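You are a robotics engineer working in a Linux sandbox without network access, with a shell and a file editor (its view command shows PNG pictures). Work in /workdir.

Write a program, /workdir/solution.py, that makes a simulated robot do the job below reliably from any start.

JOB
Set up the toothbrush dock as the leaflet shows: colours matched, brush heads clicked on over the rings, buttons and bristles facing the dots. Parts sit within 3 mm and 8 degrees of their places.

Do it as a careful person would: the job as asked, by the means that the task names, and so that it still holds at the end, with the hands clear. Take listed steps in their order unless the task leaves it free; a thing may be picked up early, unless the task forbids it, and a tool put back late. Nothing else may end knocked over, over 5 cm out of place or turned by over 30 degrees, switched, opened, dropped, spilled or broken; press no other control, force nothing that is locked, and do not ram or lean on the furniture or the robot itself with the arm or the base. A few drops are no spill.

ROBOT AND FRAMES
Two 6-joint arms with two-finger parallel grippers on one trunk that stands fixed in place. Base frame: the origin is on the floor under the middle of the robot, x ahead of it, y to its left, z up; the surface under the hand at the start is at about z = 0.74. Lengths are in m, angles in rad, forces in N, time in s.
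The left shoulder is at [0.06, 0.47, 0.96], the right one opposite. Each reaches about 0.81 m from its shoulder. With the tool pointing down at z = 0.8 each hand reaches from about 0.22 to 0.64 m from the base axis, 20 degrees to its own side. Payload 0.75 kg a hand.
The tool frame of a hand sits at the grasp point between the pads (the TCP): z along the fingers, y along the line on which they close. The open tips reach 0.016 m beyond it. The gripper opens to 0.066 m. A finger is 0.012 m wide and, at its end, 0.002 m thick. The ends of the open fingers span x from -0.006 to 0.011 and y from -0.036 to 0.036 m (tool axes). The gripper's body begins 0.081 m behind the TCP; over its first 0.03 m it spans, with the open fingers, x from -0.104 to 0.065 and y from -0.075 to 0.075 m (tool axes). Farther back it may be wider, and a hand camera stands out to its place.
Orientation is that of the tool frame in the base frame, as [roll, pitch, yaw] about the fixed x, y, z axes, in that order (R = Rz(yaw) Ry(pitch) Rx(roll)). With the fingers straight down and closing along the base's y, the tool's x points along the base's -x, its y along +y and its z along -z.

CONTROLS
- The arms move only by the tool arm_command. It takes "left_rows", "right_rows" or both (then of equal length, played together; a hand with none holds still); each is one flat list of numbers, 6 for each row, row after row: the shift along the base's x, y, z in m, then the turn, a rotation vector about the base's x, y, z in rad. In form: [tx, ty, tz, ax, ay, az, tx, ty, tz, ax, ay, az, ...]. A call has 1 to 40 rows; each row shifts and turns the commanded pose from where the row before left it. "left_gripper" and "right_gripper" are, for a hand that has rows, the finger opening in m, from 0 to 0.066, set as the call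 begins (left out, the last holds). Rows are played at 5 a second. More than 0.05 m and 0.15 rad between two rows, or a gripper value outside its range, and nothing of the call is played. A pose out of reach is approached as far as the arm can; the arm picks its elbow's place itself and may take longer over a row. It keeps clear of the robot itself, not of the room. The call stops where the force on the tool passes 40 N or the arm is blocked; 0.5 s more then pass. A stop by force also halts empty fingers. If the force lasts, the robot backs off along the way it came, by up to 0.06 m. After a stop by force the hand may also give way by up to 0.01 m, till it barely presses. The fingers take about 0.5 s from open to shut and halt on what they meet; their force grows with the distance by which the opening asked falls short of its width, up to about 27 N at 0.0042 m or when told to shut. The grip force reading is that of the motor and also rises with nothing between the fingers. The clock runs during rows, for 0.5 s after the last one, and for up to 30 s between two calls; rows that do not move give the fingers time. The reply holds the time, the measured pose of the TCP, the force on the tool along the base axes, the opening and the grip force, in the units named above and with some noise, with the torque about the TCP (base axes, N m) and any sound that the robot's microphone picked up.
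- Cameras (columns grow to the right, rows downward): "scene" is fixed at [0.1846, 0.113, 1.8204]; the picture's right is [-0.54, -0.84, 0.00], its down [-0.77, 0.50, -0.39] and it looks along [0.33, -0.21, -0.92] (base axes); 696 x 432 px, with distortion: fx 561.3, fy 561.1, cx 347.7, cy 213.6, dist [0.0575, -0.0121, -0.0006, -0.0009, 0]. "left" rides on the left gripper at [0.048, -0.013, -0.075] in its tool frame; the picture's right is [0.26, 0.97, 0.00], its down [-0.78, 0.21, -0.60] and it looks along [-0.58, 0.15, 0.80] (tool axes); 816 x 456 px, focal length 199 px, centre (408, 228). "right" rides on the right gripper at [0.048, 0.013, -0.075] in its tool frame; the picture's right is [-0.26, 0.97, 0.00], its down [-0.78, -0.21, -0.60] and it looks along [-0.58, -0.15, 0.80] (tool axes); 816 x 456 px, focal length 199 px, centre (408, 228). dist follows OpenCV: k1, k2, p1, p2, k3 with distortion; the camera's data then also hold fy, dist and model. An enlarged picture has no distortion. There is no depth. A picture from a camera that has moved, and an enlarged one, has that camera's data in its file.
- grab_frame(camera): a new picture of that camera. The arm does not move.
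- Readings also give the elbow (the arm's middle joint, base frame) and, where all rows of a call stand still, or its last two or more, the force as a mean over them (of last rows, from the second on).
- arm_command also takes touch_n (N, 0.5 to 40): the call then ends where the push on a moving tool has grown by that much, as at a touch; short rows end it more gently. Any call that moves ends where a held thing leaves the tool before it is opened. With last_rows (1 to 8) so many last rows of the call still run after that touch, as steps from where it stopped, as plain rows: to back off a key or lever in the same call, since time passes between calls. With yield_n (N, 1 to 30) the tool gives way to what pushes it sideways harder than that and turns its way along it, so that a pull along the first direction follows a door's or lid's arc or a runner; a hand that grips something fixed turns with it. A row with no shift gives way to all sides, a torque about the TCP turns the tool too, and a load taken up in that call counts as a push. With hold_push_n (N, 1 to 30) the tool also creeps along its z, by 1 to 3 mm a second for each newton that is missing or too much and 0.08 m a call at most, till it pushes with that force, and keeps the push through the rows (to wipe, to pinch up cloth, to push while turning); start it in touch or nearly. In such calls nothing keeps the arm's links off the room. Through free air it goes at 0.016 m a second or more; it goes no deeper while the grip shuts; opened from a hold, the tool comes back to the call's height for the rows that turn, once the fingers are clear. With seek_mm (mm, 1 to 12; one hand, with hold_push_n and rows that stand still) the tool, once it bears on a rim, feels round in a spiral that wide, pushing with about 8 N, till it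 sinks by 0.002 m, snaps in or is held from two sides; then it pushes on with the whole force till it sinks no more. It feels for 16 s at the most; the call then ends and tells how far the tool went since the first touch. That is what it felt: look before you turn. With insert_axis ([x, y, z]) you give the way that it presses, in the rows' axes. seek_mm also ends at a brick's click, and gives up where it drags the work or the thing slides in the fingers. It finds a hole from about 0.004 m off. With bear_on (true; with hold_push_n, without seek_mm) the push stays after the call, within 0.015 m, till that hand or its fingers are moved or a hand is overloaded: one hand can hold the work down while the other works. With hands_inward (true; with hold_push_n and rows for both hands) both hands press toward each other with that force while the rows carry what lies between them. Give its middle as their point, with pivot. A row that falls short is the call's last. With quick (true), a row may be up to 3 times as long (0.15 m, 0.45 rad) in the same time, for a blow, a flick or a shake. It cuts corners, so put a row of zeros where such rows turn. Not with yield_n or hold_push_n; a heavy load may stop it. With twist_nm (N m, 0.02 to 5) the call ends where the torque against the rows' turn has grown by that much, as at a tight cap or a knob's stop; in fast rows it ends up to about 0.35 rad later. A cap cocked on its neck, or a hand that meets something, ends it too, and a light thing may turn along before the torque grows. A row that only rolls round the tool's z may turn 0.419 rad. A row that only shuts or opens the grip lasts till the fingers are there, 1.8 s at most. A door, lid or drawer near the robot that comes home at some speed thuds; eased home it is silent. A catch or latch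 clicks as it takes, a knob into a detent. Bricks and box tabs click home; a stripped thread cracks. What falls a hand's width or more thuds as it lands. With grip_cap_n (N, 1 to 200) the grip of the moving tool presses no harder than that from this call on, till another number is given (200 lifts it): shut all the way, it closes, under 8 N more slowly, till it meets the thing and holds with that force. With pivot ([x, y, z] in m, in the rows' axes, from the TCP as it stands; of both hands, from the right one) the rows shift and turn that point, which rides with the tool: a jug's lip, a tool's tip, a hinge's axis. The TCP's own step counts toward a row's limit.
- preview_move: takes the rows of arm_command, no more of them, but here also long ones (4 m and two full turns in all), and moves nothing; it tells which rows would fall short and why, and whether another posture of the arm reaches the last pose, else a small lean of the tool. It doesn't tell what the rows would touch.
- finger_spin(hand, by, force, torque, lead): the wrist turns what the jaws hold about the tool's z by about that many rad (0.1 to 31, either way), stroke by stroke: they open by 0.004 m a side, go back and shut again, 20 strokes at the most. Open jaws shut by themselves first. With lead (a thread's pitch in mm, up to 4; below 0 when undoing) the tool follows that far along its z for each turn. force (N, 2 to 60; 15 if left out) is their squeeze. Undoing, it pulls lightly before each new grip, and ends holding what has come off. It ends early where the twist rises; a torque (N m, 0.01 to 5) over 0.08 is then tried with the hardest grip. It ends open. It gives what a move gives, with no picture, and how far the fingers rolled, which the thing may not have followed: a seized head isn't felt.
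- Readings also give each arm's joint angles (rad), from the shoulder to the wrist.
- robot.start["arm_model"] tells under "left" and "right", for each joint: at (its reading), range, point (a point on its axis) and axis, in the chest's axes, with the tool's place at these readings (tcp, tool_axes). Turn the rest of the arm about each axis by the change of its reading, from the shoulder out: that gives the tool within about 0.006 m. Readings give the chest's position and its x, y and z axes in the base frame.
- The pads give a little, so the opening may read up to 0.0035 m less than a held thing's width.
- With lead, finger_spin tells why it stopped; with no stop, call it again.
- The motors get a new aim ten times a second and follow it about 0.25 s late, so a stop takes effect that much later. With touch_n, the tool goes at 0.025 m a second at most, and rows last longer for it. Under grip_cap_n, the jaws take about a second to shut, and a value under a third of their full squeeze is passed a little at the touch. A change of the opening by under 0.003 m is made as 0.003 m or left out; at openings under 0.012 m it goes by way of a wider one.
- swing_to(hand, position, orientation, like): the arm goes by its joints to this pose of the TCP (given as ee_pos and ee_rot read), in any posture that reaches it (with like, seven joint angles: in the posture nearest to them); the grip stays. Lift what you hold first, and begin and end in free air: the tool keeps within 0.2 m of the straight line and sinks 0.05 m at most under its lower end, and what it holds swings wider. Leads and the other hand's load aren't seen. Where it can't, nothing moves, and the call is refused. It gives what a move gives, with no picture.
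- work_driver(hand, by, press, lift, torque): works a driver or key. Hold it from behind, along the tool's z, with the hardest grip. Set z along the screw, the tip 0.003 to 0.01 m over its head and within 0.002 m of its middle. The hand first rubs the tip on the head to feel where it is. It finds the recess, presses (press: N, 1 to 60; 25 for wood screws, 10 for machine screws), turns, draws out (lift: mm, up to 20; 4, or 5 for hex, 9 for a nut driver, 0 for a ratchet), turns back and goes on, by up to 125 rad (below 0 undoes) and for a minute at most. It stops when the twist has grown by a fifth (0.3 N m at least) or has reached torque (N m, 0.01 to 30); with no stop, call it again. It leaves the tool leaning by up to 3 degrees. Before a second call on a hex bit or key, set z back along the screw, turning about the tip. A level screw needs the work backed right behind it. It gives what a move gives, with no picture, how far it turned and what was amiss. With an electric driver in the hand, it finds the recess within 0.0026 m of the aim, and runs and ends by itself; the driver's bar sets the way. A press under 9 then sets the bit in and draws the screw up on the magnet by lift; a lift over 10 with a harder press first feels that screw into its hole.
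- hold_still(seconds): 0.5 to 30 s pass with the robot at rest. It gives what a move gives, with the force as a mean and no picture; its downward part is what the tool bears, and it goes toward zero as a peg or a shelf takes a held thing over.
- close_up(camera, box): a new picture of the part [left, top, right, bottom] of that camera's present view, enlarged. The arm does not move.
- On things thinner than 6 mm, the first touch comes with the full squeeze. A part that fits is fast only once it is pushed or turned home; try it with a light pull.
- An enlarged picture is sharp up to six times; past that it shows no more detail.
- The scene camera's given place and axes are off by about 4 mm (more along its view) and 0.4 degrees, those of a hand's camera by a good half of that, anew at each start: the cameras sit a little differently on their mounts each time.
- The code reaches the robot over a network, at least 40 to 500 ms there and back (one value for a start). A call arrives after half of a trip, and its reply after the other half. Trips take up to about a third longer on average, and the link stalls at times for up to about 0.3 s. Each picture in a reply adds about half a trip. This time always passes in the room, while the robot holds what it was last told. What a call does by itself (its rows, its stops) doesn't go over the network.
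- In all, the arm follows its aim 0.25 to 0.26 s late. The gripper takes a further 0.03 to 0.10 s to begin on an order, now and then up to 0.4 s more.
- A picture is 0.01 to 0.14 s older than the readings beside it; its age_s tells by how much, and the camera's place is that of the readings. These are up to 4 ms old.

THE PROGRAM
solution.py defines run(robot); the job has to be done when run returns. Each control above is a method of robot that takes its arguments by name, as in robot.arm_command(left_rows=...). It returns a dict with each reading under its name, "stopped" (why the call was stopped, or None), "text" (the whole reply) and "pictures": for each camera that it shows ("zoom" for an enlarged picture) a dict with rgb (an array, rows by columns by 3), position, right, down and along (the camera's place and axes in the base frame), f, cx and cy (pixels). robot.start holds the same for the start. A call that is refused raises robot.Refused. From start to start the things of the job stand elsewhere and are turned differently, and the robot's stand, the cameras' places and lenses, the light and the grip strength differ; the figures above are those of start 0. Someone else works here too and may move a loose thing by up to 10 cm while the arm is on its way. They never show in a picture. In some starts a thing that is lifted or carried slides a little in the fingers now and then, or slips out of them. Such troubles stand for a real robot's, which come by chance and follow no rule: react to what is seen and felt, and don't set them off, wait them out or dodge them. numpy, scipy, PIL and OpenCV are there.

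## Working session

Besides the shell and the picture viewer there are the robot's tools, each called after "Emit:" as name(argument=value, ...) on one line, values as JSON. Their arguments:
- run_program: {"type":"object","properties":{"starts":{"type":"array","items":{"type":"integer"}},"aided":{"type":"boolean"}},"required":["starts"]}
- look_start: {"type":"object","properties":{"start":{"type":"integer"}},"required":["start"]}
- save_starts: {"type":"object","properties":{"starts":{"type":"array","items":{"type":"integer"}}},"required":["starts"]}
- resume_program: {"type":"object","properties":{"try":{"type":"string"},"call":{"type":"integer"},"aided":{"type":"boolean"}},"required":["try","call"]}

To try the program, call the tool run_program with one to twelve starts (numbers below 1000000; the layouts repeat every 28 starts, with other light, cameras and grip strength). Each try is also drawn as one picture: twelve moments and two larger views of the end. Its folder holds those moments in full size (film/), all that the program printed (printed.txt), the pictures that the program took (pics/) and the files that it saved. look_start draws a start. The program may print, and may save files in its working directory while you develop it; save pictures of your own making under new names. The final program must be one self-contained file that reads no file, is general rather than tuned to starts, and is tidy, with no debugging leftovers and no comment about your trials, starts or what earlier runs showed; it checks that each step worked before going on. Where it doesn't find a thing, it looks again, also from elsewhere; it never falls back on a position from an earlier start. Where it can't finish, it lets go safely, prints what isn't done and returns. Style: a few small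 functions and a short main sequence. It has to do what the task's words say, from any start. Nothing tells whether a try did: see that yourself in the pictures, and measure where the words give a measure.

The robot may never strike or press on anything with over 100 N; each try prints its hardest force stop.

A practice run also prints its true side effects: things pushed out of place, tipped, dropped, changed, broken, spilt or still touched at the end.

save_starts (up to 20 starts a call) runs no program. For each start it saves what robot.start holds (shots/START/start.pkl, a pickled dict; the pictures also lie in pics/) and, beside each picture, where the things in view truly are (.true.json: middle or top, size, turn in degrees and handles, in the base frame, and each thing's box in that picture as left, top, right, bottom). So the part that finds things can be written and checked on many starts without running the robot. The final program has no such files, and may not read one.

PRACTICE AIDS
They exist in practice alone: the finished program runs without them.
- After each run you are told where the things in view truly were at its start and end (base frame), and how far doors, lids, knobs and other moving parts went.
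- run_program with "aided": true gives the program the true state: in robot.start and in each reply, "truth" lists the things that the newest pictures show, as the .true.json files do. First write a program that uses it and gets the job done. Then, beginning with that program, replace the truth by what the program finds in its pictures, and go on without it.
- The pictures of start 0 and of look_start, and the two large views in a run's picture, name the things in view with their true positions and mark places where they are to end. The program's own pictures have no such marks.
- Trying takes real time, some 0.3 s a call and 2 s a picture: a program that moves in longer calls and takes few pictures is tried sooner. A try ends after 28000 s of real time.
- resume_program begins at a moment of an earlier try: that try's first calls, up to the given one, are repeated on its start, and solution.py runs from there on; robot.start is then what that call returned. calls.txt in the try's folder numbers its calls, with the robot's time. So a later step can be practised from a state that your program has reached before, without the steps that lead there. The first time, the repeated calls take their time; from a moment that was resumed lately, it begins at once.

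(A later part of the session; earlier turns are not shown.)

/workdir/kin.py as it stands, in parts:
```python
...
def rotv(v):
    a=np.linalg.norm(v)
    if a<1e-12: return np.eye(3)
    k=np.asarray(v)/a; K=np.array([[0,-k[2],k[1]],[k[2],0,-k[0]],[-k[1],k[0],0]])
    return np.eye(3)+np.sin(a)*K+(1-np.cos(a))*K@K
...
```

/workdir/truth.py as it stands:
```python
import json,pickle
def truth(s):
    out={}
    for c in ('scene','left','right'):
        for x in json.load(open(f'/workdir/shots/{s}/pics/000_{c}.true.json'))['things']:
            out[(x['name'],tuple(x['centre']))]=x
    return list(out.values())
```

Emit:
run_program(starts=[5,27,13], aided=true)

```text
start 5: the program ran to its end; ended at 147 s after 98 calls; force stops 0; side effects: none; picture: runs/007_start5/film.png
truly, at the start (base frame, m): toothbrush dock middle [0.424, -0.039, 0.761], turned 177.0 degrees; teal toothbrush handle middle [0.409, 0.28, 0.82], turned -64.0 degrees; teal marker ring middle [0.449, -0.501, 0.744], turned -87.0 degrees; pink toothbrush handle middle [0.52, 0.211, 0.82], turned -64.0 degrees; pink marker ring middle [0.395, -0.499, 0.744], turned 50.0 degrees; blue toothbrush handle middle [0.457, 0.181, 0.82], turned -64.0 degrees; blue marker ring middle [0.322, -0.159, 0.744], turned 1.0 degrees; yellow toothbrush handle middle [0.472, 0.31, 0.82], turned -64.0 degrees; yellow marker ring middle [0.614, -0.478, 0.744], turned 14.0 degrees; rinse beaker middle [0.636, -0.402, 0.781], turned -2.0 degrees; sand timer middle [0.345, 0.152, 0.785], turned 172.0 degrees; brush head middle [0.45, -0.293, 0.785], turned -91.0 degrees; brush head middle [0.449, -0.337, 0.785], turned -91.0 degrees; brush head middle [0.449, -0.381, 0.785], turned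 -91.0 degrees; brush head middle [0.448, -0.425, 0.785], turned -91.0 degrees; brush head tray middle [0.446, -0.359, 0.749], turned -91.0 degrees
truly, at the end (base frame, m): toothbrush dock middle [0.424, -0.039, 0.761], turned 177.0 degrees; teal toothbrush handle middle [0.409, 0.28, 0.82], turned -64.0 degrees; teal marker ring middle [0.449, -0.501, 0.744], turned -87.0 degrees; pink toothbrush handle middle [0.52, 0.211, 0.82], turned -64.0 degrees; pink marker ring middle [0.395, -0.499, 0.744], turned 50.0 degrees; blue toothbrush handle middle [0.457, 0.181, 0.82], turned -64.0 degrees; blue marker ring middle [0.322, -0.159, 0.744], turned 1.0 degrees; yellow toothbrush handle middle [0.472, 0.31, 0.82], turned -64.0 degrees; yellow marker ring middle [0.614, -0.478, 0.744], turned 14.0 degrees; rinse beaker middle [0.636, -0.402, 0.781], turned -2.0 degrees; sand timer middle [0.345, 0.152, 0.785], turned 172.0 degrees; brush head middle [0.45, -0.293, 0.785], turned -91.0 degrees; brush head middle [0.449, -0.337, 0.785], turned -91.0 degrees; brush head middle [0.449, -0.381, 0.785], turned -91.0 degrees; brush head middle [0.448, -0.425, 0.785], turned -91.0 degrees; brush head tray middle [0.446, -0.359, 0.749], turned -91.0 degrees
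2.2, -0.2] None real 1.3 []
left to [0.3383 0.032  0.9582] err mm [ -0.1265   0.8053 -14.0702] deg [ 0.8495  1.94   -0.1502] F [4.6, -6.4, -0.1] None real 1.2 []
left to [ 0.3403 -0.0069  0.9475] err mm [-0.9251  3.0294  1.8412] deg [-0.7972  1.4617  0.362 ] F [-4.6, 7.5, -2.4] None real 1.3 []
left to [0.3512 0.1071 0.9335] err mm [-1.9312  0.248  -8.3567] deg [ 0.5388  2.3804 -0.6137] F [3.9, -4.7, 0.0] None real 1.5 []
left to [0.3332 0.0541 0.9366] err mm [-2.5975  5.793  -2.7742] deg [ 0.3089  1.5359 -0.2164] F [-0.7, 2.3, -1.7] None real 1.3 []
left to [ 0.2929 -0.0083  0.933 ] err mm [-2.1154  3.3971  4.5338] deg [-0.4634 -0.3622 -0.3551] F [-3.5, 8.0, -2.3] None real 2.0 []
left to [0.3698 0.0588 0.9356] err mm [ -2.6662   1.5288 -10.8141] deg [ 1.2654  2.8105 -0.204 ] F [2.5, -4.6, -0.7] None real 2.8 []
left to [0.3175 0.0332 0.9369] err mm [ -1.2196   2.844  -10.3311] deg [ 0.5476  1.0614 -0.0306] F [3.7, -3.8, -1.4] None real 2.1 []
left to [0.3969 0.1193 0.9651] err mm [-3.5965  1.364  -5.6517] deg [ 0.2693  2.476  -0.0091] F [-2.9, 0.9, -2.4] None real 1.7 []
left to [0.3385 0.0016 0.9704] err mm [-1.5911  2.3476  4.6798] deg [-0.6884 -0.0244 -0.2919] F [-3.2, 6.3, -2.5] None real 2.2 []
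left to [0.3786 0.0664 0.9553] err mm [ -1.9027   1.2908 -12.5938] deg [ 0.9691  2.2964 -0.0824] F [5.7, -5.7, 1.3] None real 2.1 []
left to [0.3293 0.0897 0.9302] err mm [-1.6013  3.2153 -5.5642] deg [ 0.9619  2.1347 -0.3728] F [2.8, -4.5, 0.1] None real 1.3 []
left to [0.3674 0.0757 0.957 ] err mm [-3.6748  2.9169  4.475 ] deg [-0.8372  1.2425 -0.3822] F [-4.3, 5.8, -0.5] None real 1.4 []
left to [0.4118 0.0262 0.9348] err mm [-3.21    3.2621  2.8691] deg [-0.406   0.8169 -0.5685] F [-1.0, 1.5, 0.9] None real 1.4 []
left to [ 0.3316 -0.0545  0.9542] err mm [-1.8227  2.3808  2.0189] deg [ 0.2537 -0.5762 -0.0916] F [-1.9, 5.3, -1.3] None real 2.5 []
left to [0.4009 0.0943 0.9334] err mm [-1.7495 -0.7619 -9.5434] deg [ 1.0794  2.7442 -0.379 ] F [5.0, -4.6, -0.7] None real 3.4 []
left to [0.368  0.0494 0.9436] err mm [-1.8416  3.1839  4.904 ] deg [-0.7506  0.9628 -0.2088] F [-3.7, 5.8, -1.4] None real 1.8 []
left to [0.4799 0.0891 0.9492] err mm [-3.1695  1.1505  3.0137] deg [ 0.3423  1.9031 -0.2211] F [-6.4, 5.1, -2.5] None real 1.8 []
left to [0.33 0.15 1.03] err mm [ 3.4 -3.2 -3.6] deg [ 0.2068  0.2858 -0.3782] F [4.7, -4.8, 1.4] None real 2.8 []
left to [0.3 0.5 1.1] err mm [ 2.6 -0.8  5.5] deg [-1.4071  0.6915 -0.312 ] F [-0.5, 0.8, -2.6] None real 2.0 []

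start 27: the program ran to its end; ended at 165 s after 98 calls; force stops 0; side effects: none; picture: runs/007_start27/film.png
truly, at the start (base frame, m): toothbrush dock middle [0.424, -0.041, 0.761], turned -137.0 degrees; teal toothbrush handle middle [0.429, 0.311, 0.82], turned -78.0 degrees; teal marker ring middle [0.556, -0.453, 0.749], turned -153.0 degrees; pink toothbrush handle middle [0.52, 0.217, 0.82], turned -78.0 degrees; pink marker ring middle [0.416, -0.5, 0.744], turned 35.0 degrees; blue toothbrush handle middle [0.451, 0.203, 0.82], turned -78.0 degrees; blue marker ring middle [0.48, -0.237, 0.744], turned 98.0 degrees; yellow toothbrush handle middle [0.498, 0.325, 0.82], turned -78.0 degrees; yellow marker ring middle [0.434, -0.336, 0.749], turned 130.0 degrees; rinse beaker middle [0.634, -0.192, 0.781], turned 41.0 degrees; sand timer middle [0.427, 0.254, 0.785], turned 30.0 degrees; brush head middle [0.468, -0.299, 0.785], turned -90.0 degrees; brush head middle [0.468, -0.343, 0.785], turned -90.0 degrees; brush head middle [0.468, -0.387, 0.785], turned -90.0 degrees; brush head middle [0.468, -0.431, 0.785], turned -90.0 degrees; brush head tray middle [0.465, -0.365, 0.749], turned -90.0 degrees
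truly, at the end (base frame, m): toothbrush dock middle [0.424, -0.041, 0.761], turned -137.0 degrees; teal toothbrush handle middle [0.429, 0.311, 0.82], turned -78.0 degrees; teal marker ring middle [0.556, -0.453, 0.749], turned -153.0 degrees; pink toothbrush handle middle [0.52, 0.217, 0.82], turned -78.0 degrees; pink marker ring middle [0.416, -0.5, 0.744], turned 35.0 degrees; blue toothbrush handle middle [0.451, 0.203, 0.82], turned -78.0 degrees; blue marker ring middle [0.48, -0.237, 0.744], turned 98.0 degrees; yellow toothbrush handle middle [0.498, 0.325, 0.82], turned -78.0 degrees; yellow marker ring middle [0.434, -0.336, 0.749], turned 130.0 degrees; rinse beaker middle [0.634, -0.192, 0.781], turned 41.0 degrees; sand timer middle [0.427, 0.254, 0.785], turned 30.0 degrees; brush head middle [0.468, -0.299, 0.785], turned -90.0 degrees; brush head middle [0.468, -0.343, 0.785], turned -90.0 degrees; brush head middle [0.468, -0.387, 0.785], turned -90.0 degrees; brush head middle [0.468, -0.431, 0.785], turned -90.0 degrees; brush head tray middle [0.465, -0.365, 0.749], turned -90.0 degrees
0.5] None real 1.8 []
left to [0.3383 0.03   0.9582] err mm [ -1.6265   1.6053 -12.6702] deg [ 0.9289  1.8529 -0.4176] F [5.3, -6.4, 0.1] None real 1.6 []
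left to [ 0.3403 -0.0089  0.9475] err mm [-2.0251  2.3294  4.1412] deg [-0.4488  1.3447  0.266 ] F [-4.4, 8.2, -2.6] None real 1.6 []
left to [0.3512 0.1051 0.9335] err mm [-2.7312  0.548  -7.7567] deg [ 0.8034  2.1455 -0.588 ] F [3.9, -4.5, -0.6] None real 1.6 []
left to [0.3332 0.0521 0.9366] err mm [-2.7975  3.793   3.3258] deg [-0.1464  1.2723 -0.3157] F [-2.5, 2.7, -0.2] None real 1.4 []
left to [ 0.2929 -0.0103  0.933 ] err mm [-2.1154  3.2971  4.8338] deg [-0.5936 -0.458  -0.2524] F [-2.4, 7.4, -1.5] None real 2.0 []
left to [0.3698 0.0568 0.9356] err mm [ -3.2662   1.3288 -12.3141] deg [ 1.3229  2.6965 -0.3441] F [1.8, -3.0, -0.1] None real 3.3 []
left to [0.3175 0.0312 0.9369] err mm [ -1.2196   3.044  -11.5311] deg [ 0.5841  1.3921 -0.0607] F [4.2, -5.8, 0.0] None real 2.1 []
left to [0.3969 0.1173 0.9651] err mm [-3.3965  1.864  -8.4517] deg [ 0.4308  2.5349 -0.0057] F [-1.5, 0.9, -1.8] None real 1.9 []
left to [ 0.3385 -0.0004  0.9704] err mm [-0.6911  3.4476  4.7798] deg [-0.5626 -0.0029 -0.3943] F [-4.5, 7.4, -2.0] None real 2.3 []
left to [0.3786 0.0644 0.9553] err mm [ -1.9027   0.9908 -10.5938] deg [ 0.896   2.3244 -0.2031] F [2.5, -3.1, -0.7] None real 2.2 []
left to [0.3293 0.0877 0.9302] err mm [-0.4013  4.1153 -7.0642] deg [ 0.8777  2.3949 -0.0728] F [3.6, -4.5, 0.4] None real 1.4 []
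left to [0.3674 0.0737 0.957 ] err mm [-4.8748  3.0169  6.175 ] deg [-0.7822  1.1433 -0.482 ] F [-3.6, 5.0, -1.0] None real 1.5 []
left to [0.4118 0.0242 0.9348] err mm [-4.91    4.1621  4.6691] deg [-0.3683  0.7752 -0.557 ] F [-5.2, 5.0, -0.4] None real 1.4 []
left to [ 0.3316 -0.0565  0.9542] err mm [-0.8227  2.4808  3.4189] deg [-0.0488 -0.5384 -0.4336] F [-3.6, 9.1, -3.1] None real 2.6 []
left to [0.4009 0.0923 0.9334] err mm [ -2.2495  -0.2619 -11.2434] deg [ 1.2976  2.6418 -0.5862] F [3.5, -3.8, -1.8] None real 2.9 []
left to [0.368  0.0474 0.9436] err mm [-0.6416  2.4839  4.504 ] deg [-0.6464  1.2675  0.0168] F [-4.0, 6.1, -1.9] None real 1.6 []
left to [0.4799 0.0871 0.9492] err mm [-2.0695  1.7505  3.8137] deg [ 0.4126  2.1151 -0.3883] F [-5.8, 5.9, -1.6] None real 1.8 []
left to [0.33 0.15 1.03] err mm [ 1.9 -3.4 -3.6] deg [ 0.3808  0.5709 -0.6088] F [4.1, -5.1, 1.3] None real 2.9 []
left to [0.3 0.5 1.1] err mm [ 1.1 -2.2  0.9] deg [-1.233   1.0933 -0.4232] F [1.7, 0.7, -3.1] None real 2.6 []

start 13: the program ran to its end; ended at 137 s after 98 calls; force stops 0; side effects: none; picture: runs/007_start13/film.png
truly, at the start (base frame, m): toothbrush dock middle [0.446, -0.031, 0.761], turned -58.0 degrees; teal toothbrush handle middle [0.464, 0.322, 0.82], turned -82.0 degrees; teal marker ring middle [0.465, -0.502, 0.744], turned 113.0 degrees; pink toothbrush handle middle [0.549, 0.223, 0.82], turned -82.0 degrees; pink marker ring middle [0.344, -0.337, 0.744], turned -176.0 degrees; blue toothbrush handle middle [0.479, 0.213, 0.82], turned -82.0 degrees; blue marker ring middle [0.398, -0.326, 0.749], turned 81.0 degrees; yellow toothbrush handle middle [0.533, 0.332, 0.82], turned -82.0 degrees; yellow marker ring middle [0.477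, -0.337, 0.749], turned 6.0 degrees; rinse beaker middle [0.663, -0.225, 0.781], turned -168.0 degrees; sand timer middle [0.458, 0.283, 0.785], turned -162.0 degrees; brush head middle [0.518, -0.299, 0.785], turned -90.0 degrees; brush head middle [0.518, -0.343, 0.785], turned -90.0 degrees; brush head middle [0.518, -0.387, 0.785], turned -90.0 degrees; brush head middle [0.518, -0.431, 0.785], turned -90.0 degrees; brush head tray middle [0.515, -0.365, 0.749], turned -90.0 degrees
truly, at the end (base frame, m): toothbrush dock middle [0.446, -0.031, 0.761], turned -58.0 degrees; teal toothbrush handle middle [0.464, 0.322, 0.82], turned -82.0 degrees; teal marker ring middle [0.465, -0.502, 0.744], turned 113.0 degrees; pink toothbrush handle middle [0.549, 0.223, 0.82], turned -82.0 degrees; pink marker ring middle [0.344, -0.337, 0.744], turned -176.0 degrees; blue toothbrush handle middle [0.479, 0.213, 0.82], turned -82.0 degrees; blue marker ring middle [0.398, -0.326, 0.749], turned 81.0 degrees; yellow toothbrush handle middle [0.533, 0.332, 0.82], turned -82.0 degrees; yellow marker ring middle [0.477, -0.337, 0.749], turned 6.0 degrees; rinse beaker middle [0.663, -0.225, 0.781], turned -168.0 degrees; sand timer middle [0.458, 0.283, 0.785], turned -162.0 degrees; brush head middle [0.518, -0.299, 0.785], turned -90.0 degrees; brush head middle [0.518, -0.343, 0.785], turned -90.0 degrees; brush head middle [0.518, -0.387, 0.785], turned -90.0 degrees; brush head middle [0.518, -0.431, 0.785], turned -90.0 degrees; brush head tray middle [0.515, -0.365, 0.749], turned -90.0 degrees
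.0, -2.8] None real 1.1 []
left to [0.4529 0.0292 0.9481] err mm [ -2.6848   2.7597 -14.0981] deg [0.9929 2.3744 0.0258] F [1.2, -1.3, -0.3] None real 1.5 []
left to [0.3603 0.04   0.9582] err mm [  0.3735   2.9053 -12.4702] deg [ 0.7939  1.6591 -0.4095] F [5.7, -6.5, 1.2] None real 1.3 []
left to [0.3623 0.0011 0.9475] err mm [-0.5251  3.8294  1.2412] deg [-0.5166  1.1987  0.1574] F [-6.6, 7.9, -2.7] None real 1.1 []
left to [0.3732 0.1151 0.9335] err mm [-1.2312  4.048  -7.7567] deg [ 0.3316  2.2684 -0.2163] F [4.2, -4.0, -0.1] None real 1.2 []
left to [0.3552 0.0621 0.9366] err mm [-2.9975  7.393  -4.1742] deg [ 0.2376  1.6166 -0.311 ] F [-1.8, 3.4, -0.9] None real 1.0 []
left to [ 0.3149 -0.0003  0.933 ] err mm [-2.1154  4.7971  1.5338] deg [-0.4005  0.0339 -0.3537] F [-5.3, 7.7, -2.1] None real 1.9 []
left to [0.3918 0.0668 0.9356] err mm [ -2.3662   2.6288 -11.8141] deg [ 1.0314  2.427  -0.5036] F [3.6, -3.4, -0.2] None real 2.9 []
left to [0.3395 0.0412 0.9369] err mm [ -0.7196   2.844  -12.0311] deg [ 0.5074  1.0929 -0.5566] F [3.2, -4.0, -0.6] None real 2.0 []
left to [0.4189 0.1273 0.9651] err mm [-2.0965  2.964  -0.2517] deg [-0.2592  1.921  -0.0875] F [-3.6, 2.7, -1.0] None real 1.5 []
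left to [0.3605 0.0096 0.9704] err mm [-1.1911  5.2476  2.4798] deg [-0.3652  0.0557 -0.4335] F [-4.6, 7.6, -2.5] None real 2.1 []
left to [0.4006 0.0744 0.9553] err mm [ -0.8027   2.8908 -12.6938] deg [ 0.6443  2.4642 -0.1127] F [5.9, -6.6, 1.6] None real 2.1 []
left to [0.3513 0.0977 0.9302] err mm [-0.9013  4.0153 -7.1642] deg [ 0.754   2.4124 -0.1524] F [4.2, -4.6, -0.1] None real 1.4 []
left to [0.3894 0.0837 0.957 ] err mm [-3.8748  4.6169  3.275 ] deg [-0.5799  1.2523 -0.5365] F [-3.9, 5.1, -1.7] None real 1.3 []
left to [0.4338 0.0342 0.9348] err mm [-3.41    4.4621  0.4691] deg [-0.3104  1.0544 -0.704 ] F [-3.3, 2.7, -0.1] None real 1.2 []
left to [ 0.3536 -0.0465  0.9542] err mm [-2.3227  4.8808 -0.0811] deg [ 0.0656 -0.7453 -0.2509] F [-3.6, 10.3, -2.1] None real 2.4 []
left to [0.4229 0.1023 0.9334] err mm [ -1.2495   2.1381 -10.9434] deg [ 0.9557  2.7135 -0.3657] F [4.7, -4.6, -1.1] None real 3.5 []
left to [0.39   0.0574 0.9436] err mm [-1.7416  3.6839  2.604 ] deg [-0.5426  1.0633 -0.3783] F [-5.3, 6.8, -1.6] None real 1.8 []
left to [0.33 0.15 1.03] err mm [ 1.5 -2.1 -5.3] deg [ 0.2061  0.0564 -0.4924] F [3.0, -5.2, 1.2] None real 2.0 []
left to [0.3 0.5 1.1] err mm [0.5 0.6 0.9] deg [-1.122   0.6884 -0.0845] F [-0.3, -0.2, -3.4] None real 2.4 []
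```

```bash
cd /workdir; cat > vis0.py <<'E'
import numpy as np, cv2
from scipy.ndimage import map_coordinates, gaussian_filter1d
from scipy.optimize import least_squares
from kin import rotv, logR
MM=1e-3
def cam_of(p):
    R=np.array([p['right'],p['down'],p['along']]).T
    u,_,vt=np.linalg.svd(R); return u@vt,np.array(p['position'],float)
def proj(p,R,c,P):
    q=(P-c)@R
    return np.c_[p['f']*q[:,0]/q[:,2]+p['cx']-.5,p.get('fy',p['f'])*q[:,1]/q[:,2]+p['cy']-.5]
def loop(a,b,r,z,x=0,y=0,n=48):
    """rounded rect, fixed parametrisation"""
    P=[];N=[]
    k=n//8
    for i,(sx,sy) in enumerate(((1,1),(-1,1),(-1,-1),(1,-1))):
        t=(np.arange(k)+.5)/k*np.pi/2+i*np.pi/2
        nn=np.c_[np.cos(t),np.sin(t)]
        P.append([sx*(a-r),sy*(b-r)]+r*nn);N.append(nn)
        e=np.array([np.cos((i+1)*np.pi/2),np.sin((i+1)*np.pi/2)])
        p0=np.array([sx*(a-r),sy*(b-r)])+r*e; s2=((-1,1),(-1,-1),(1,-1),(1,1))[i]
        p1=np.array([s2[0]*(a-r),s2[1]*(b-r)])+r*e
        P.append(p0+(p1-p0)*((np.arange(k)+.5)/k)[:,None]);N.append(np.tile(e,(k,1)))
    P=np.vstack(P)+[x,y];N=np.vstack(N)
    return np.c_[P,np.full(len(P),z)],np.c_[N,np.zeros(len(P))]
def circ(r,z,x=0,y=0,n=32):
    t=np.arange(n)/n*2*np.pi; N=np.c_[np.cos(t),np.sin(t),0*t]
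    return N*r+[x,y,z],N
def overlay(p,R,c,curves,scale=2,col=(0,0,255)):
    im=cv2.resize(p['rgb'][:,:,::-1],None,fx=scale,fy=scale,interpolation=cv2.INTER_CUBIC)
    for P in curves:
        for u in proj(p,R,c,P):
            if np.abs(u).max()<5000: cv2.circle(im,tuple(((u+.5)*scale*16-8).astype(int)),12,col,-1,cv2.LINE_AA,4)
    return im
E
python3 - <<'E'
import json,cv2,numpy as np
from vis0 import *
p=json.load(open('runs/004_start10/pics/006_zoom.json')); print(p)
im=cv2.imread('runs/004_start10/dock.png')
R,c=cam_of(p)
yaw=np.radians(-105);Q=rotv([0,0,yaw]);o=np.array([.53,-.058,.74])
out=[]
for z in (0.018,0.042):
    X,Y=np.meshgrid((np.arange(1920)-960)/6000,-(np.arange(660)-330)/6000)
    P=np.c_[X.ravel(),Y.ravel(),np.full(X.size,z)]@Q.T+o
    u=proj(p,R,c,P).astype(np.float32).reshape(660,1920,2)
    r=cv2.remap(im,u[...,0],u[...,1],cv2.INTER_CUBIC)
    for k in range(0,1920,60): r[:,k]=r[:,k]*0.7
    for k in range(30,660,60): r[k]=r[k]*0.7
    out.append(r)
cv2.imwrite('v/a.png',np.vstack(out))
E
```

```text
{'position': [0.2683, 0.044, 1.8496], 'right': [-0.5241, -0.8517, 0.0], 'down': [-0.827, 0.5089, -0.239], 'along': [0.2035, -0.1252, -0.971], 'f': 2183.6, 'cx': 452.8, 'cy': 233.8, 'age_s': 0.075}
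```

View /workdir/v/a.png

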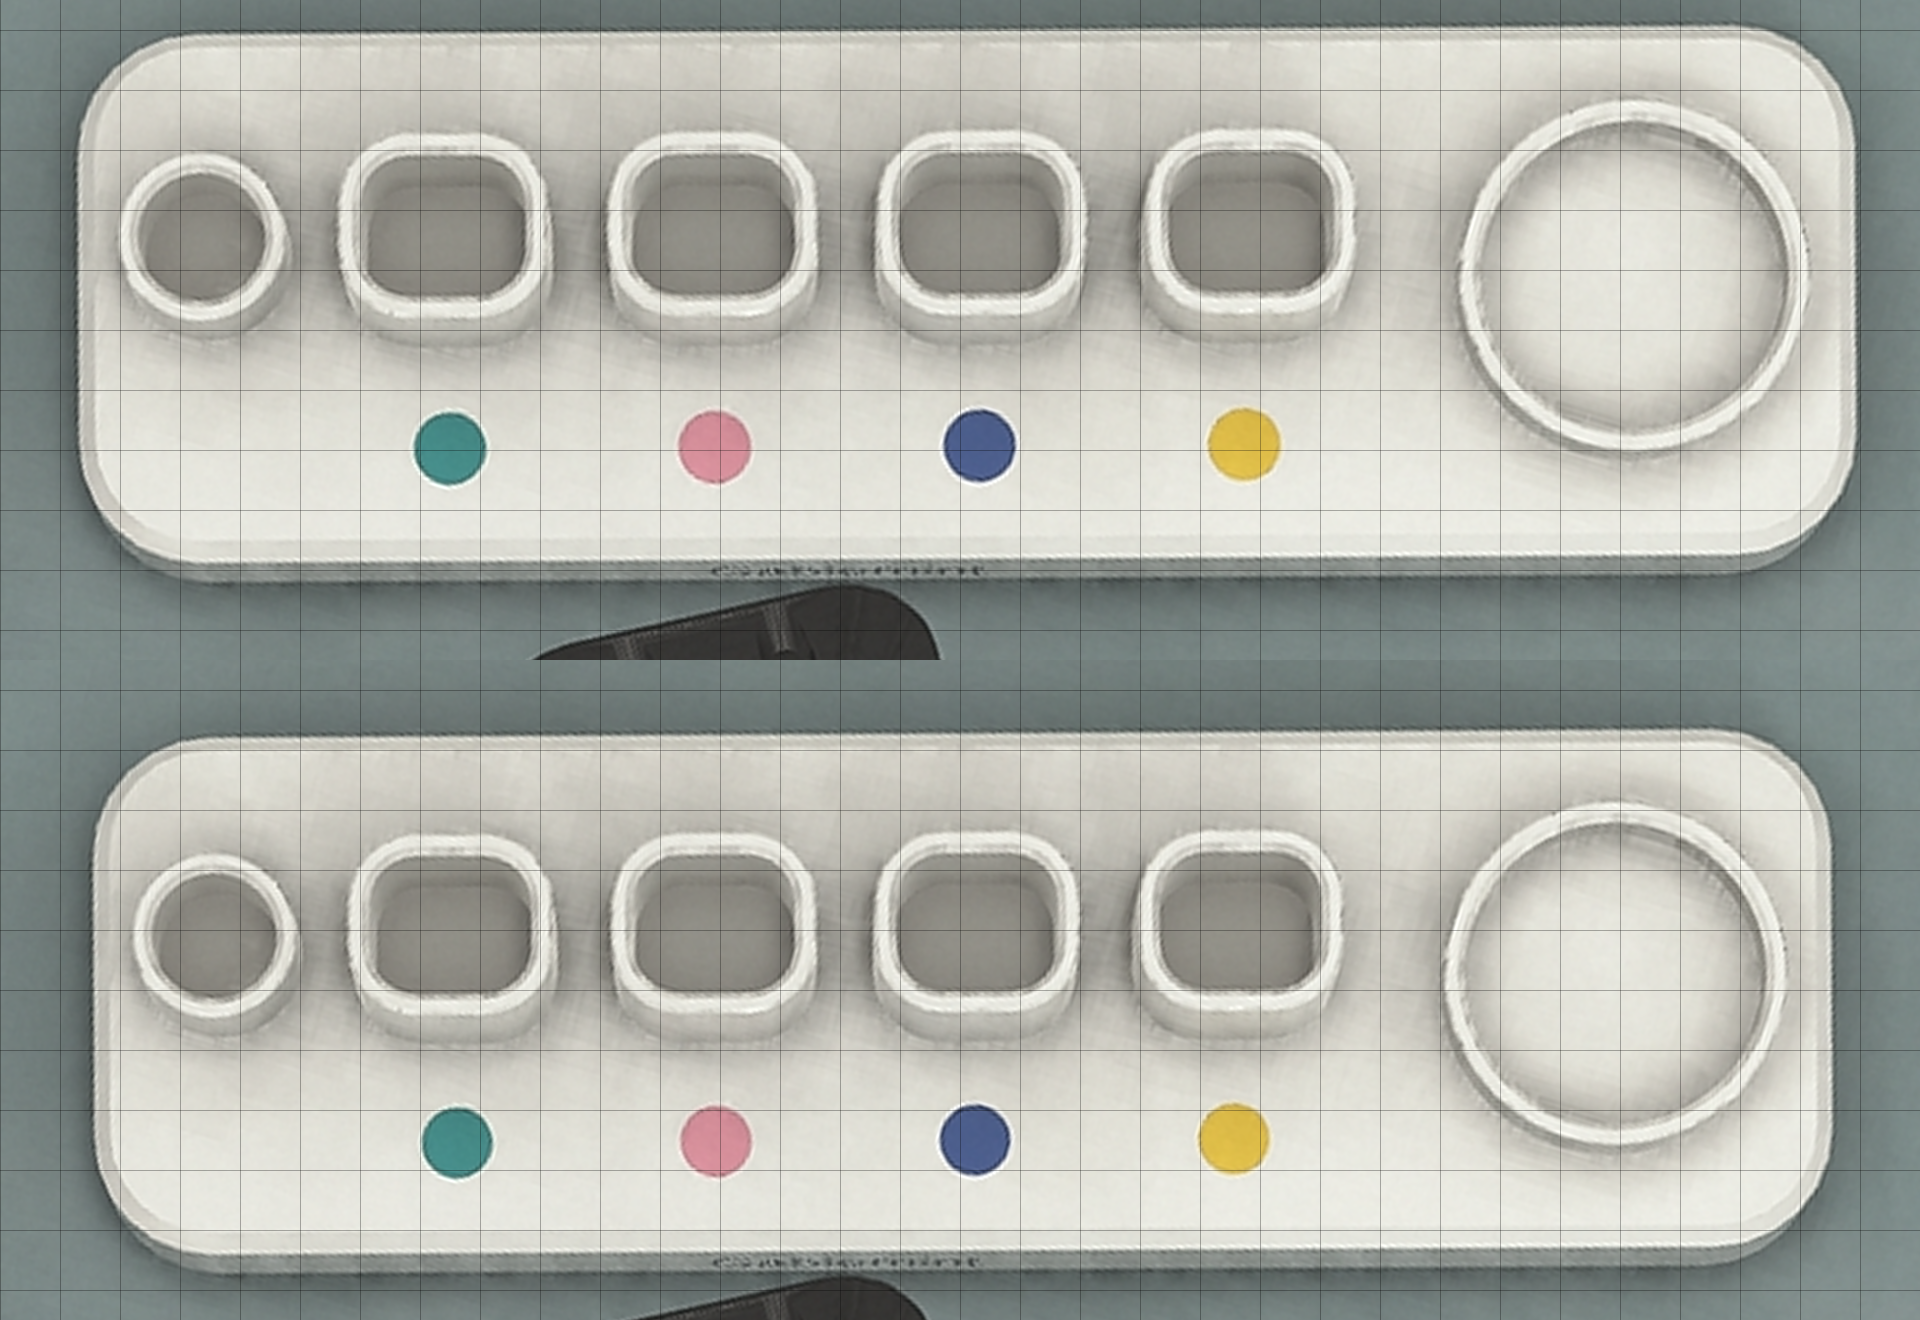

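```bash
cd /workdir; mkdir -p src; cat > src/a_geom.py <<'E'
import cv2
import numpy as np
from scipy.ndimage import gaussian_filter1d
from scipy.spatial.transform import Rotation

MM = 1e-3
DEG = np.pi / 180
UP = np.array([0.0, 0.0, 1.0])
TABLE = 0.74


# ---------------------------------------------------------------- poses

def pose(p=(0, 0, 0), turn=(0, 0, 0)):
    """4x4 pose from a position and a rotation vector or matrix."""
    T = np.eye(4)
    turn = np.asarray(turn, float)
    T[:3, :3] = turn if turn.ndim == 2 else cv2.Rodrigues(turn)[0]
    T[:3, 3] = p
    return T


def inv(T):
    return pose(-T[:3, :3].T @ T[:3, 3], T[:3, :3].T)


def apply(T, P):
    return np.asarray(P, float) @ T[:3, :3].T + T[:3, 3]


def rotvec(R):
    return Rotation.from_matrix(R[:3, :3]).as_rotvec()


def gap(A, B):
    """Shift and turn (base axes) that lead from pose A to pose B."""
    return np.r_[B[:3, 3] - A[:3, 3], rotvec(B[:3, :3] @ A[:3, :3].T)]


def moved(T, step):
    return pose(T[:3, 3] + step[:3], pose(turn=step[3:])[:3, :3] @ T[:3, :3])


def shifted(T, shift):
    return pose(shift) @ T


def upright(p, yaw=0.0):
    return pose(p, UP * yaw)


def yaw_of(T):
    return np.arctan2(T[1, 0] - T[0, 1], T[0, 0] + T[1, 1])


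def tilt_of(T):
    return np.arccos(np.clip(T[2, 2], -1, 1))


def wrap(a):
    return (a + np.pi) % (2 * np.pi) - np.pi


def unit(v):
    return v / np.maximum(np.linalg.norm(v, axis=-1, keepdims=True), 1e-12)


def norm(v):
    return np.linalg.norm(v, axis=-1)
E
cat > src/b_shape.py <<'E'


# ---------------------------------------------------------------- shapes

def section(level, at, angle):
    """Points of a rounded rectangle (z, half x, half y, corner radius; mm) with these outward normals."""
    z, a, b, r = level if len(level) == 4 else (level[0],) + (level[1],) * 3
    c, s = np.cos(angle), np.sin(angle)
    return np.c_[at[0] + (a - r) * np.sign(c) + r * c, at[1] + (b - r) * np.sign(s) + r * s, z + 0 * c] * MM


class Shape:
    """A part as its picture edges and as the convex solids that hide things. Sizes are given in mm.

    Each edge has a kind: what lies on its inner side (a colour, 'light', 'dark' or 'any')."""
    FACETS = np.arange(16) * np.pi / 8 + 1e-6
    AROUND = np.arange(360) * DEG + 1e-6

    def __init__(self):
        self.curves, self.walls, self.solids, self.corners = [], [], [], []

    def line(self, kind, a, b, out, step=2.0):
        a, b = np.array(a) * MM, np.array(b) * MM
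        n = max(2, int(norm(b - a) / MM / step))
        P = a + (b - a) * ((np.arange(n) + 0.5) / n)[:, None]
        self.curves.append((kind, P, np.tile(unit(b - a), (n, 1)), np.tile(out, (n, 1)), None))

    def rim(self, kind, level, at=(0, 0), half=None, frame=None, step=2.0):
        """A closed edge; half = 1 keeps the half that faces the camera, -1 the other."""
        ring = section(level, at, np.r_[self.AROUND, 1e-6])
        way = np.r_[0, np.cumsum(norm(np.diff(ring, axis=0)))]
        n = max(20, int(way[-1] / MM / step))
        s = (np.arange(n) + 0.5) / n * way[-1]
        P = np.array([np.interp(s, way, ring[:, i]) for i in range(3)]).T
        angle = np.interp(s, way, np.arange(361) * DEG)
        out = np.c_[np.cos(angle), np.sin(angle), 0 * angle]
        along = np.cross(UP, out)
        if frame is not None:
            P, along, out = apply(frame, P), along @ frame[:3, :3].T, out @ frame[:3, :3].T
        self.curves.append((kind, P, along, out, half))

    def body(self, kind, levels, at=(0, 0), step=2.0):
        """A stack of frusta; their outlines count as edges unless kind is None."""
        for low, high in zip(levels, levels[1:]):
            A, B = section(low, at, self.FACETS), section(high, at, self.FACETS)
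            N = self.wall_normals(A, B, self.FACETS)
            self.solids.append((np.r_[N, [UP, -UP]], np.r_[(N * A).sum(1), B[0, 2], -A[0, 2]]))
            self.corners.append(np.r_[A, B])
            if kind:
                A, B = section(low, at, self.AROUND), section(high, at, self.AROUND)
                self.walls.append((kind, A, B, self.wall_normals(A, B, self.AROUND), step))

    @staticmethod
    def wall_normals(A, B, angle):
        return unit(np.cross(np.c_[-np.sin(angle), np.cos(angle), 0 * angle], B - A))

    def edges(self, eye):
        """Kinds, points, tangents and outward directions of the edges seen from eye (own frame)."""
        found = []
        for kind, P, along, out, half in self.curves:
            keep = np.ones(len(P), bool) if half is None else half * (unit(eye - P) * out).sum(1) > 0.02
            found.append((kind, P[keep], along[keep], out[keep]))
        for kind, A, B, N, step in self.walls:
            facing = ((eye - A) * N).sum(1) > 0
            for i in np.flatnonzero(facing != np.roll(facing, 1)):
                n = max(2, int(norm(B[i] - A[i]) / MM / step))
                P = A[i] + (B[i] - A[i]) * ((np.arange(n) + 0.5) / n)[:, None]
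                found.append((kind, P, np.tile(unit(B[i] - A[i]), (n, 1)), np.tile(N[i], (n, 1))))
        kinds = np.concatenate([np.full(len(f[1]), f[0], "U8") for f in found])
        P, along, out = (np.concatenate([f[i] for f in found]) for i in (1, 2, 3))
        keep = ~self.hides(eye, P, -0.35 * MM)
        return kinds[keep], P[keep], along[keep], out[keep]

    def hides(self, eye, P, margin):
        """Which points lie behind the solids, grown by margin, as seen from eye (own frame)."""
        hidden = np.zeros(len(P), bool)
        for N, d in self.solids:
            rate = (P - eye) @ N.T
            t = (d + margin - N @ eye) / np.where(np.abs(rate) < 1e-12, 1e-12, rate)
            enter = np.where(rate < 0, t, 0).max(1)
            hidden |= enter < np.minimum(np.where(rate >= 0, t, 1).min(1), 1)
        return hidden
E
cat > src/d_view.py <<'E'


# ---------------------------------------------------------------- pictures

def tint(rgb):
    """Colour without its brightness: red against green, and blue against both."""
    r, g, b = np.moveaxis(np.log(np.asarray(rgb, np.float32) + 12), -1, 0)
    return np.stack([(r - g) * 0.707, (b - (r + g) / 2) * 0.816], -1)


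def sample(image, uv):
    """Values of an image at an array (rows x columns x 2) of pixel places."""
    uv = uv.astype(np.float32)
    return cv2.remap(image, uv[..., 0], uv[..., 1], cv2.INTER_LINEAR, borderMode=cv2.BORDER_REPLICATE)


class View:
    """A picture with the pose of its camera and the shapes that may stand in the way."""

    def __init__(self, picture, T, white=(1, 1, 1), blockers=()):
        self.rgb = picture["rgb"].astype(np.float32) / np.float32(white)
        self.f = np.array([picture["f"], picture.get("fy", picture["f"])])
        self.centre = np.array([picture["cx"], picture["cy"]]) - 0.5
        if "dist" in picture:
            K = np.array([[self.f[0], 0, self.centre[0]], [0, self.f[1], self.centre[1]], [0, 0, 1]])
            self.rgb = cv2.undistort(self.rgb, K, np.array(picture["dist"], float))
        self.size = np.array(self.rgb.shape[1::-1])
        self.T, self.blockers = T, list(blockers)
        self.soft = cv2.GaussianBlur(self.rgb, (0, 0), 0.8)
        self.tint, self.planes = tint(self.soft), {}

    @property
    def eye(self):
        return self.T[:3, 3]

    def project(self, P):
        q = apply(inv(self.T), P)
        return q[..., :2] / np.maximum(q[..., 2:], 1e-3) * self.f + self.centre

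    def ray(self, uv):
        q = (np.asarray(uv, float) - self.centre) / self.f
        return unit(np.concatenate([q, np.ones(q.shape[:-1] + (1,))], -1)) @ self.T[:3, :3].T

    def at_height(self, uv, z):
        d = self.ray(uv)
        return self.eye + d * ((z - self.eye[2]) / np.minimum(d[..., 2:], -1e-3))

    def shows(self, P, border=3, skip=None):
        uv = self.project(P)
        seen = ((uv > border) & (uv < self.size - 1 - border)).all(-1)
        for shape, T in self.blockers:
            if shape is not skip:
                seen &= ~shape.hides(apply(inv(T), self.eye), apply(inv(T), P), 0.8 * MM)
        return seen

    def plane(self, kind):
        """An image that is high where the picture looks like this kind."""
        if kind not in self.planes:
            if kind in ("light", "dark", "any"):
                value = np.log(self.soft.mean(2) + 12) * (-1.5 if kind == "dark" else 1.5)
            else:
                hue = unit(TINTS[kind])
                along, across = self.tint @ hue, np.abs(self.tint @ [-hue[1], hue[0]])
                value = np.clip((along - 1.6 * across) / norm(TINTS[kind]), 0, 0.9)
            self.planes[kind] = value.astype(np.float32)
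        return self.planes[kind]

    def outline(self, shape, T):
        """The edges of a shape at pose T that this picture should show, with pixels and normals."""
        kinds, P, along, out = shape.edges(apply(inv(T), self.eye))
        W = apply(T, P)
        uv = self.project(W)
        tangent = unit(self.project(apply(T, P + 0.1 * MM * along)) - uv)
        normal = tangent @ np.array([[0, 1], [-1, 0]])
        normal *= np.sign((normal * (self.project(apply(T, P + 0.1 * MM * out)) - uv)).sum(1))[:, None]
        keep = self.shows(W, skip=shape)
        return kinds[keep], P[keep], uv[keep], normal[keep]

    def contrast(self, kinds, uv, normal, width):
        """How well each place (edges x trials x 2) looks like its edge."""
        score = np.zeros(uv.shape[:2], np.float32)
        for kind in set(kinds):
            rows = kinds == kind
            off = normal[rows, None] * width
            step = sample(self.plane(kind), uv[rows] - off) - sample(self.plane(kind), uv[rows] + off)
            score[rows] = np.abs(step) if kind == "any" else step
        return score

    def seek_edges(self, kinds, uv, normal, reach):
        """For each edge point, how far along its normal the picture has that edge, and whether it does."""
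        s = np.arange(-reach - 4, reach + 4.1, 0.5)
        places = uv[:, None] + normal[:, None] * s[:, None]
        score = self.contrast(kinds, places, normal, 1.5)
        rows = np.arange(len(uv))
        best = (np.minimum(score, 0.5 + 0.1 * score) * np.exp(-0.5 * (s / reach) ** 2) * (np.abs(s) <= reach)).argmax(1)
        best = np.clip(best, 8, len(s) - 9)
        side = normal[:, None, ::-1] * [1, -1]
        profile = sum(sample(self.rgb, places + k * side) for k in (-1, 0, 1))
        colour = unit(profile[rows, best + 5] - profile[rows, best - 5])
        slope = gaussian_filter1d((profile * colour[:, None]).sum(2), 1.8, axis=1, order=1)
        near = best[:, None] + np.arange(-5, 6)
        peak = near[rows, slope[rows[:, None], near].argmax(1)]
        a, b, c = (slope[rows, peak + k] for k in (-1, 0, 1))
        sub = np.clip(0.5 * (a - c) / np.minimum(a - 2 * b + c, -1e-6), -1, 1)
        return s[peak] + 0.5 * sub, (score[rows, best] > 0.09) & (np.abs(peak - best) < 5)


def best_shift(view, shape, T, reach):
    """The pose T, moved across the view by up to reach pixels to where its outline matches best."""
    kinds, P, uv, normal = view.outline(shape, T)
    if len(P) < 8:
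        return T, 0.0
    every = slice(None, None, 1 + len(P) // 160)
    step = max(1.5, reach / 24)
    grid = np.stack(np.meshgrid(*[np.arange(-reach, reach + 0.1, step)] * 2), -1).reshape(-1, 2)
    score = view.contrast(kinds[every], uv[every, None] + grid, normal[every], max(2.0, step))
    weight = np.array([1.0 if k in TINTS else 0.4 for k in kinds[every]])
    score = weight @ np.clip(score, -0.1, 0.5) / weight.sum() * (1 - 0.15 * (norm(grid) / reach) ** 2)
    middle = view.project(apply(T, P.mean(0)))
    turn = np.cross(view.ray(middle), view.ray(middle + grid[score.argmax()]))
    return pose(view.eye, turn) @ pose(-view.eye) @ T, score.max()


def fit(views, shape, T, spread, reach=(6, 4, 3, 2, 2), prior=None):
    """Refine the pose T of a shape on its edges in some views.

    spread is how far (m, rad; base axes) it may differ from prior. Returns the pose and the share of edges found."""
    prior = T if prior is None else prior
    stiff = 1 / np.asarray(spread, float)
    share = 0.0
    for r in reach:
        rows, misses, total = [], [], 0
        for view in views:
            kinds, P, uv, normal = view.outline(shape, T)
            total += len(P)
            if len(P) < 4:
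                continue
            miss, ok = view.seek_edges(kinds, uv, normal, r)
            slopes = [((view.project(apply(moved(T, d), P)) - uv) * normal).sum(1) for d in np.eye(6) * 1e-5]
            rows.append(np.array(slopes).T[ok] / 1e-5)
            misses.append(miss[ok])
        if sum(map(len, misses)) < 8:
            return T, 0.0
        J, miss = np.concatenate(rows), np.concatenate(misses)
        step = np.zeros(6)
        for scale in np.geomspace(r, max(0.4, r / 5), 6):
            w = 0.5 / (1 + ((miss - J @ step) / scale) ** 2) ** 2
            step = np.linalg.solve((J.T * w) @ J + np.diag(stiff ** 2), (J.T * w) @ miss + stiff ** 2 * gap(T, prior))
        T = moved(T, step)
        share = (np.abs(miss - J @ step) < 1.0).sum() / total
    return T, share
E
cat > dev.py <<'E'
import sys,glob,pickle,json,os
def load_src(g,names=None):
    for f in sorted(glob.glob('/workdir/src/*.py')):
        if names is None or os.path.basename(f)[0] in names: exec(compile(open(f).read(),f,'exec'),g)
def draw(view,items,scale=1,reach=None):
    import cv2,numpy as np
    im=cv2.resize(np.clip(view.rgb,0,255).astype(np.uint8)[:,:,::-1],None,fx=scale,fy=scale,interpolation=cv2.INTER_CUBIC)
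    for sh,T in items:
        k,P,uv,n=view.outline(sh,T)
        if len(P)==0: continue
        m,ok=view.seek_edges(k,uv,n,reach or 2)
        for u,mm,o in zip(uv,m,ok):
            col=(0,255,0) if o and abs(mm)<1 else (0,0,255)
            cv2.circle(im,tuple(((u+.5)*scale*16-8).astype(int)),12,col,-1,cv2.LINE_AA,4)
    return im
def cam_pose(p):
    import numpy as np
    R=np.array([p['right'],p['down'],p['along']]).T
    u,_,vt=np.linalg.svd(R); T=np.eye(4);T[:3,:3]=u@vt;T[:3,3]=p['position'];return T
E
cat > t_col.py <<'E'
from dev import *
load_src(globals(),'abd')
np.set_printoptions(precision=2,suppress=True,linewidth=170)
from truth import truth
acc={}
for s in range(28):
    d=pickle.load(open(f'shots/{s}/start.pkl','rb')); p=d['scene']; v=View(p,cam_pose(p))
    row={}
    for t in truth(s):
        n=t['name']; c=np.array(t['centre'])
        if 'handle' in n and 'tray' not in n or 'beaker' in n or 'timer' in n or 'dock' in n:
            P=c+[0,0,0.035 if 'timer' in n else 0.045 if 'handle' in n else 0]
            u=v.project(P).astype(int)
            if not(5<u[0]<v.size[0]-5 and 5<u[1]<v.size[1]-5): continue
            pt=v.tint[u[1]-4:u[1]+5,u[0]-4:u[0]+5].reshape(-1,2); px=v.rgb[u[1]-4:u[1]+5,u[0]-4:u[0]+5].reshape(-1,3)
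            k=np.argsort(-norm(pt) if 'dock' not in n else -px.sum(1))[:15]
            if px[k].max(1).mean()>70: acc.setdefault(n.split()[0] if 'handle' in n else n.split()[1],[]).append(np.r_[pt[k].mean(0),px[k].mean(0)])
    u=v.project(np.array([0.7,-0.6,.74])).astype(int)
    if (u>0).all() and (u<v.size).all(): acc.setdefault('table',[]).append(np.r_[v.tint[u[1],u[0]],v.soft[u[1],u[0]]])
for k,a in acc.items():
    a=np.array(a); print(k,len(a),np.median(a,0),np.percentile(a[:,:2],10,axis=0),np.percentile(a[:,:2],90,axis=0))
E
python3 t_col.py
```

```text
Traceback (most recent call last):
  File "/workdir/t_col.py", line 7, in <module>
    d=pickle.load(open(f'shots/{s}/start.pkl','rb')); p=d['scene']; v=View(p,cam_pose(p))
                                                        ~^^^^^^^^^
KeyError: 'scene'
```

```bash
cd /workdir; sed -i "s/d\['scene'\]/d['pictures']['scene']/" t_col.py; python3 t_col.py; python3 -c "
import pickle
for s in range(28):
    d=pickle.load(open(f'shots/{s}/start.pkl','rb'))['pictures']
    print(s,[(k,p['rgb'].shape[:2],p['f'],'dist' in p, p.get('model')) for k,p in d.items()])
" | head -12
```

```text
dock 26 [  0.02  -0.05 239.9  230.99 217.07] [-0.   -0.09] [ 0.04 -0.01]
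teal 25 [ -0.46   0.23  61.54 131.05 126.06] [-0.56  0.13] [-0.29  0.33]
pink 27 [  0.28  -0.1  207.72 137.36 138.91] [ 0.18 -0.18] [ 0.33 -0.06]
blue 26 [ -0.14   0.36  70.13  89.54 127.38] [-0.18  0.23] [-0.07  0.45]
yellow 27 [  0.12  -0.85 216.32 179.87  60.44] [ 0.08 -1.  ] [ 0.15 -0.45]
beaker 25 [ -0.17  -0.19  84.54 112.12  73.24] [-0.2  -0.24] [-0.13 -0.13]
timer 27 [  0.3   -0.58 219.24 127.16  80.34] [ 0.15 -0.75] [ 0.39 -0.27]
table 27 [ -0.03  -0.   144.96 152.92 152.36] [-0.06 -0.06] [-0.01  0.05]
0 [('scene', (432, 696), 561.3, True, 'radial'), ('right', (456, 816), 199.3, False, None), ('left', (456, 816), 199.3, False, None)]
1 [('scene', (432, 696), 574.4, True, 'radial'), ('right', (456, 816), 199.3, False, None), ('left', (456, 816), 199.3, False, None)]
2 [('scene', (432, 696), 479.1, True, 'radial'), ('right', (456, 816), 199.3, False, None), ('left', (456, 816), 199.3, False, None)]
3 [('scene', (432, 696), 501.8, True, 'radial'), ('right', (456, 816), 199.3, False, None), ('left', (456, 816), 199.3, False, None)]
4 [('scene', (432, 696), 574.4, True, 'radial'), ('right', (456, 816), 199.3, False, None), ('left', (456, 816), 199.3, False, None)]
5 [('scene', (432, 696), 475.2, True, 'radial'), ('right', (456, 816), 199.3, False, None), ('left', (456, 816), 199.3, False, None)]
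6 [('scene', (432, 696), 574.4, True, 'radial'), ('right', (456, 816), 199.3, False, None), ('left', (456, 816), 199.3, False, None)]
7 [('scene', (432, 696), 282.6, True, 'radial'), ('right', (456, 816), 199.3, False, None), ('left', (456, 816), 199.3, False, None)]
8 [('scene', (432, 696), 475.2, True, 'radial'), ('right', (456, 816), 199.3, False, None), ('left', (456, 816), 199.3, False, None)]
9 [('scene', (432, 696), 416.6, True, 'radial'), ('right', (456, 816), 199.3, False, None), ('left', (456, 816), 199.3, False, None)]
10 [('scene', (432, 696), 469.5, True, 'radial'), ('right', (456, 816), 199.3, False, None), ('left', (456, 816), 199.3, False, None)]
11 [('scene', (432, 696), 519.8, True, 'radial'), ('right', (456, 816), 199.3, False, None), ('left', (456, 816), 199.3, False, None)]
```

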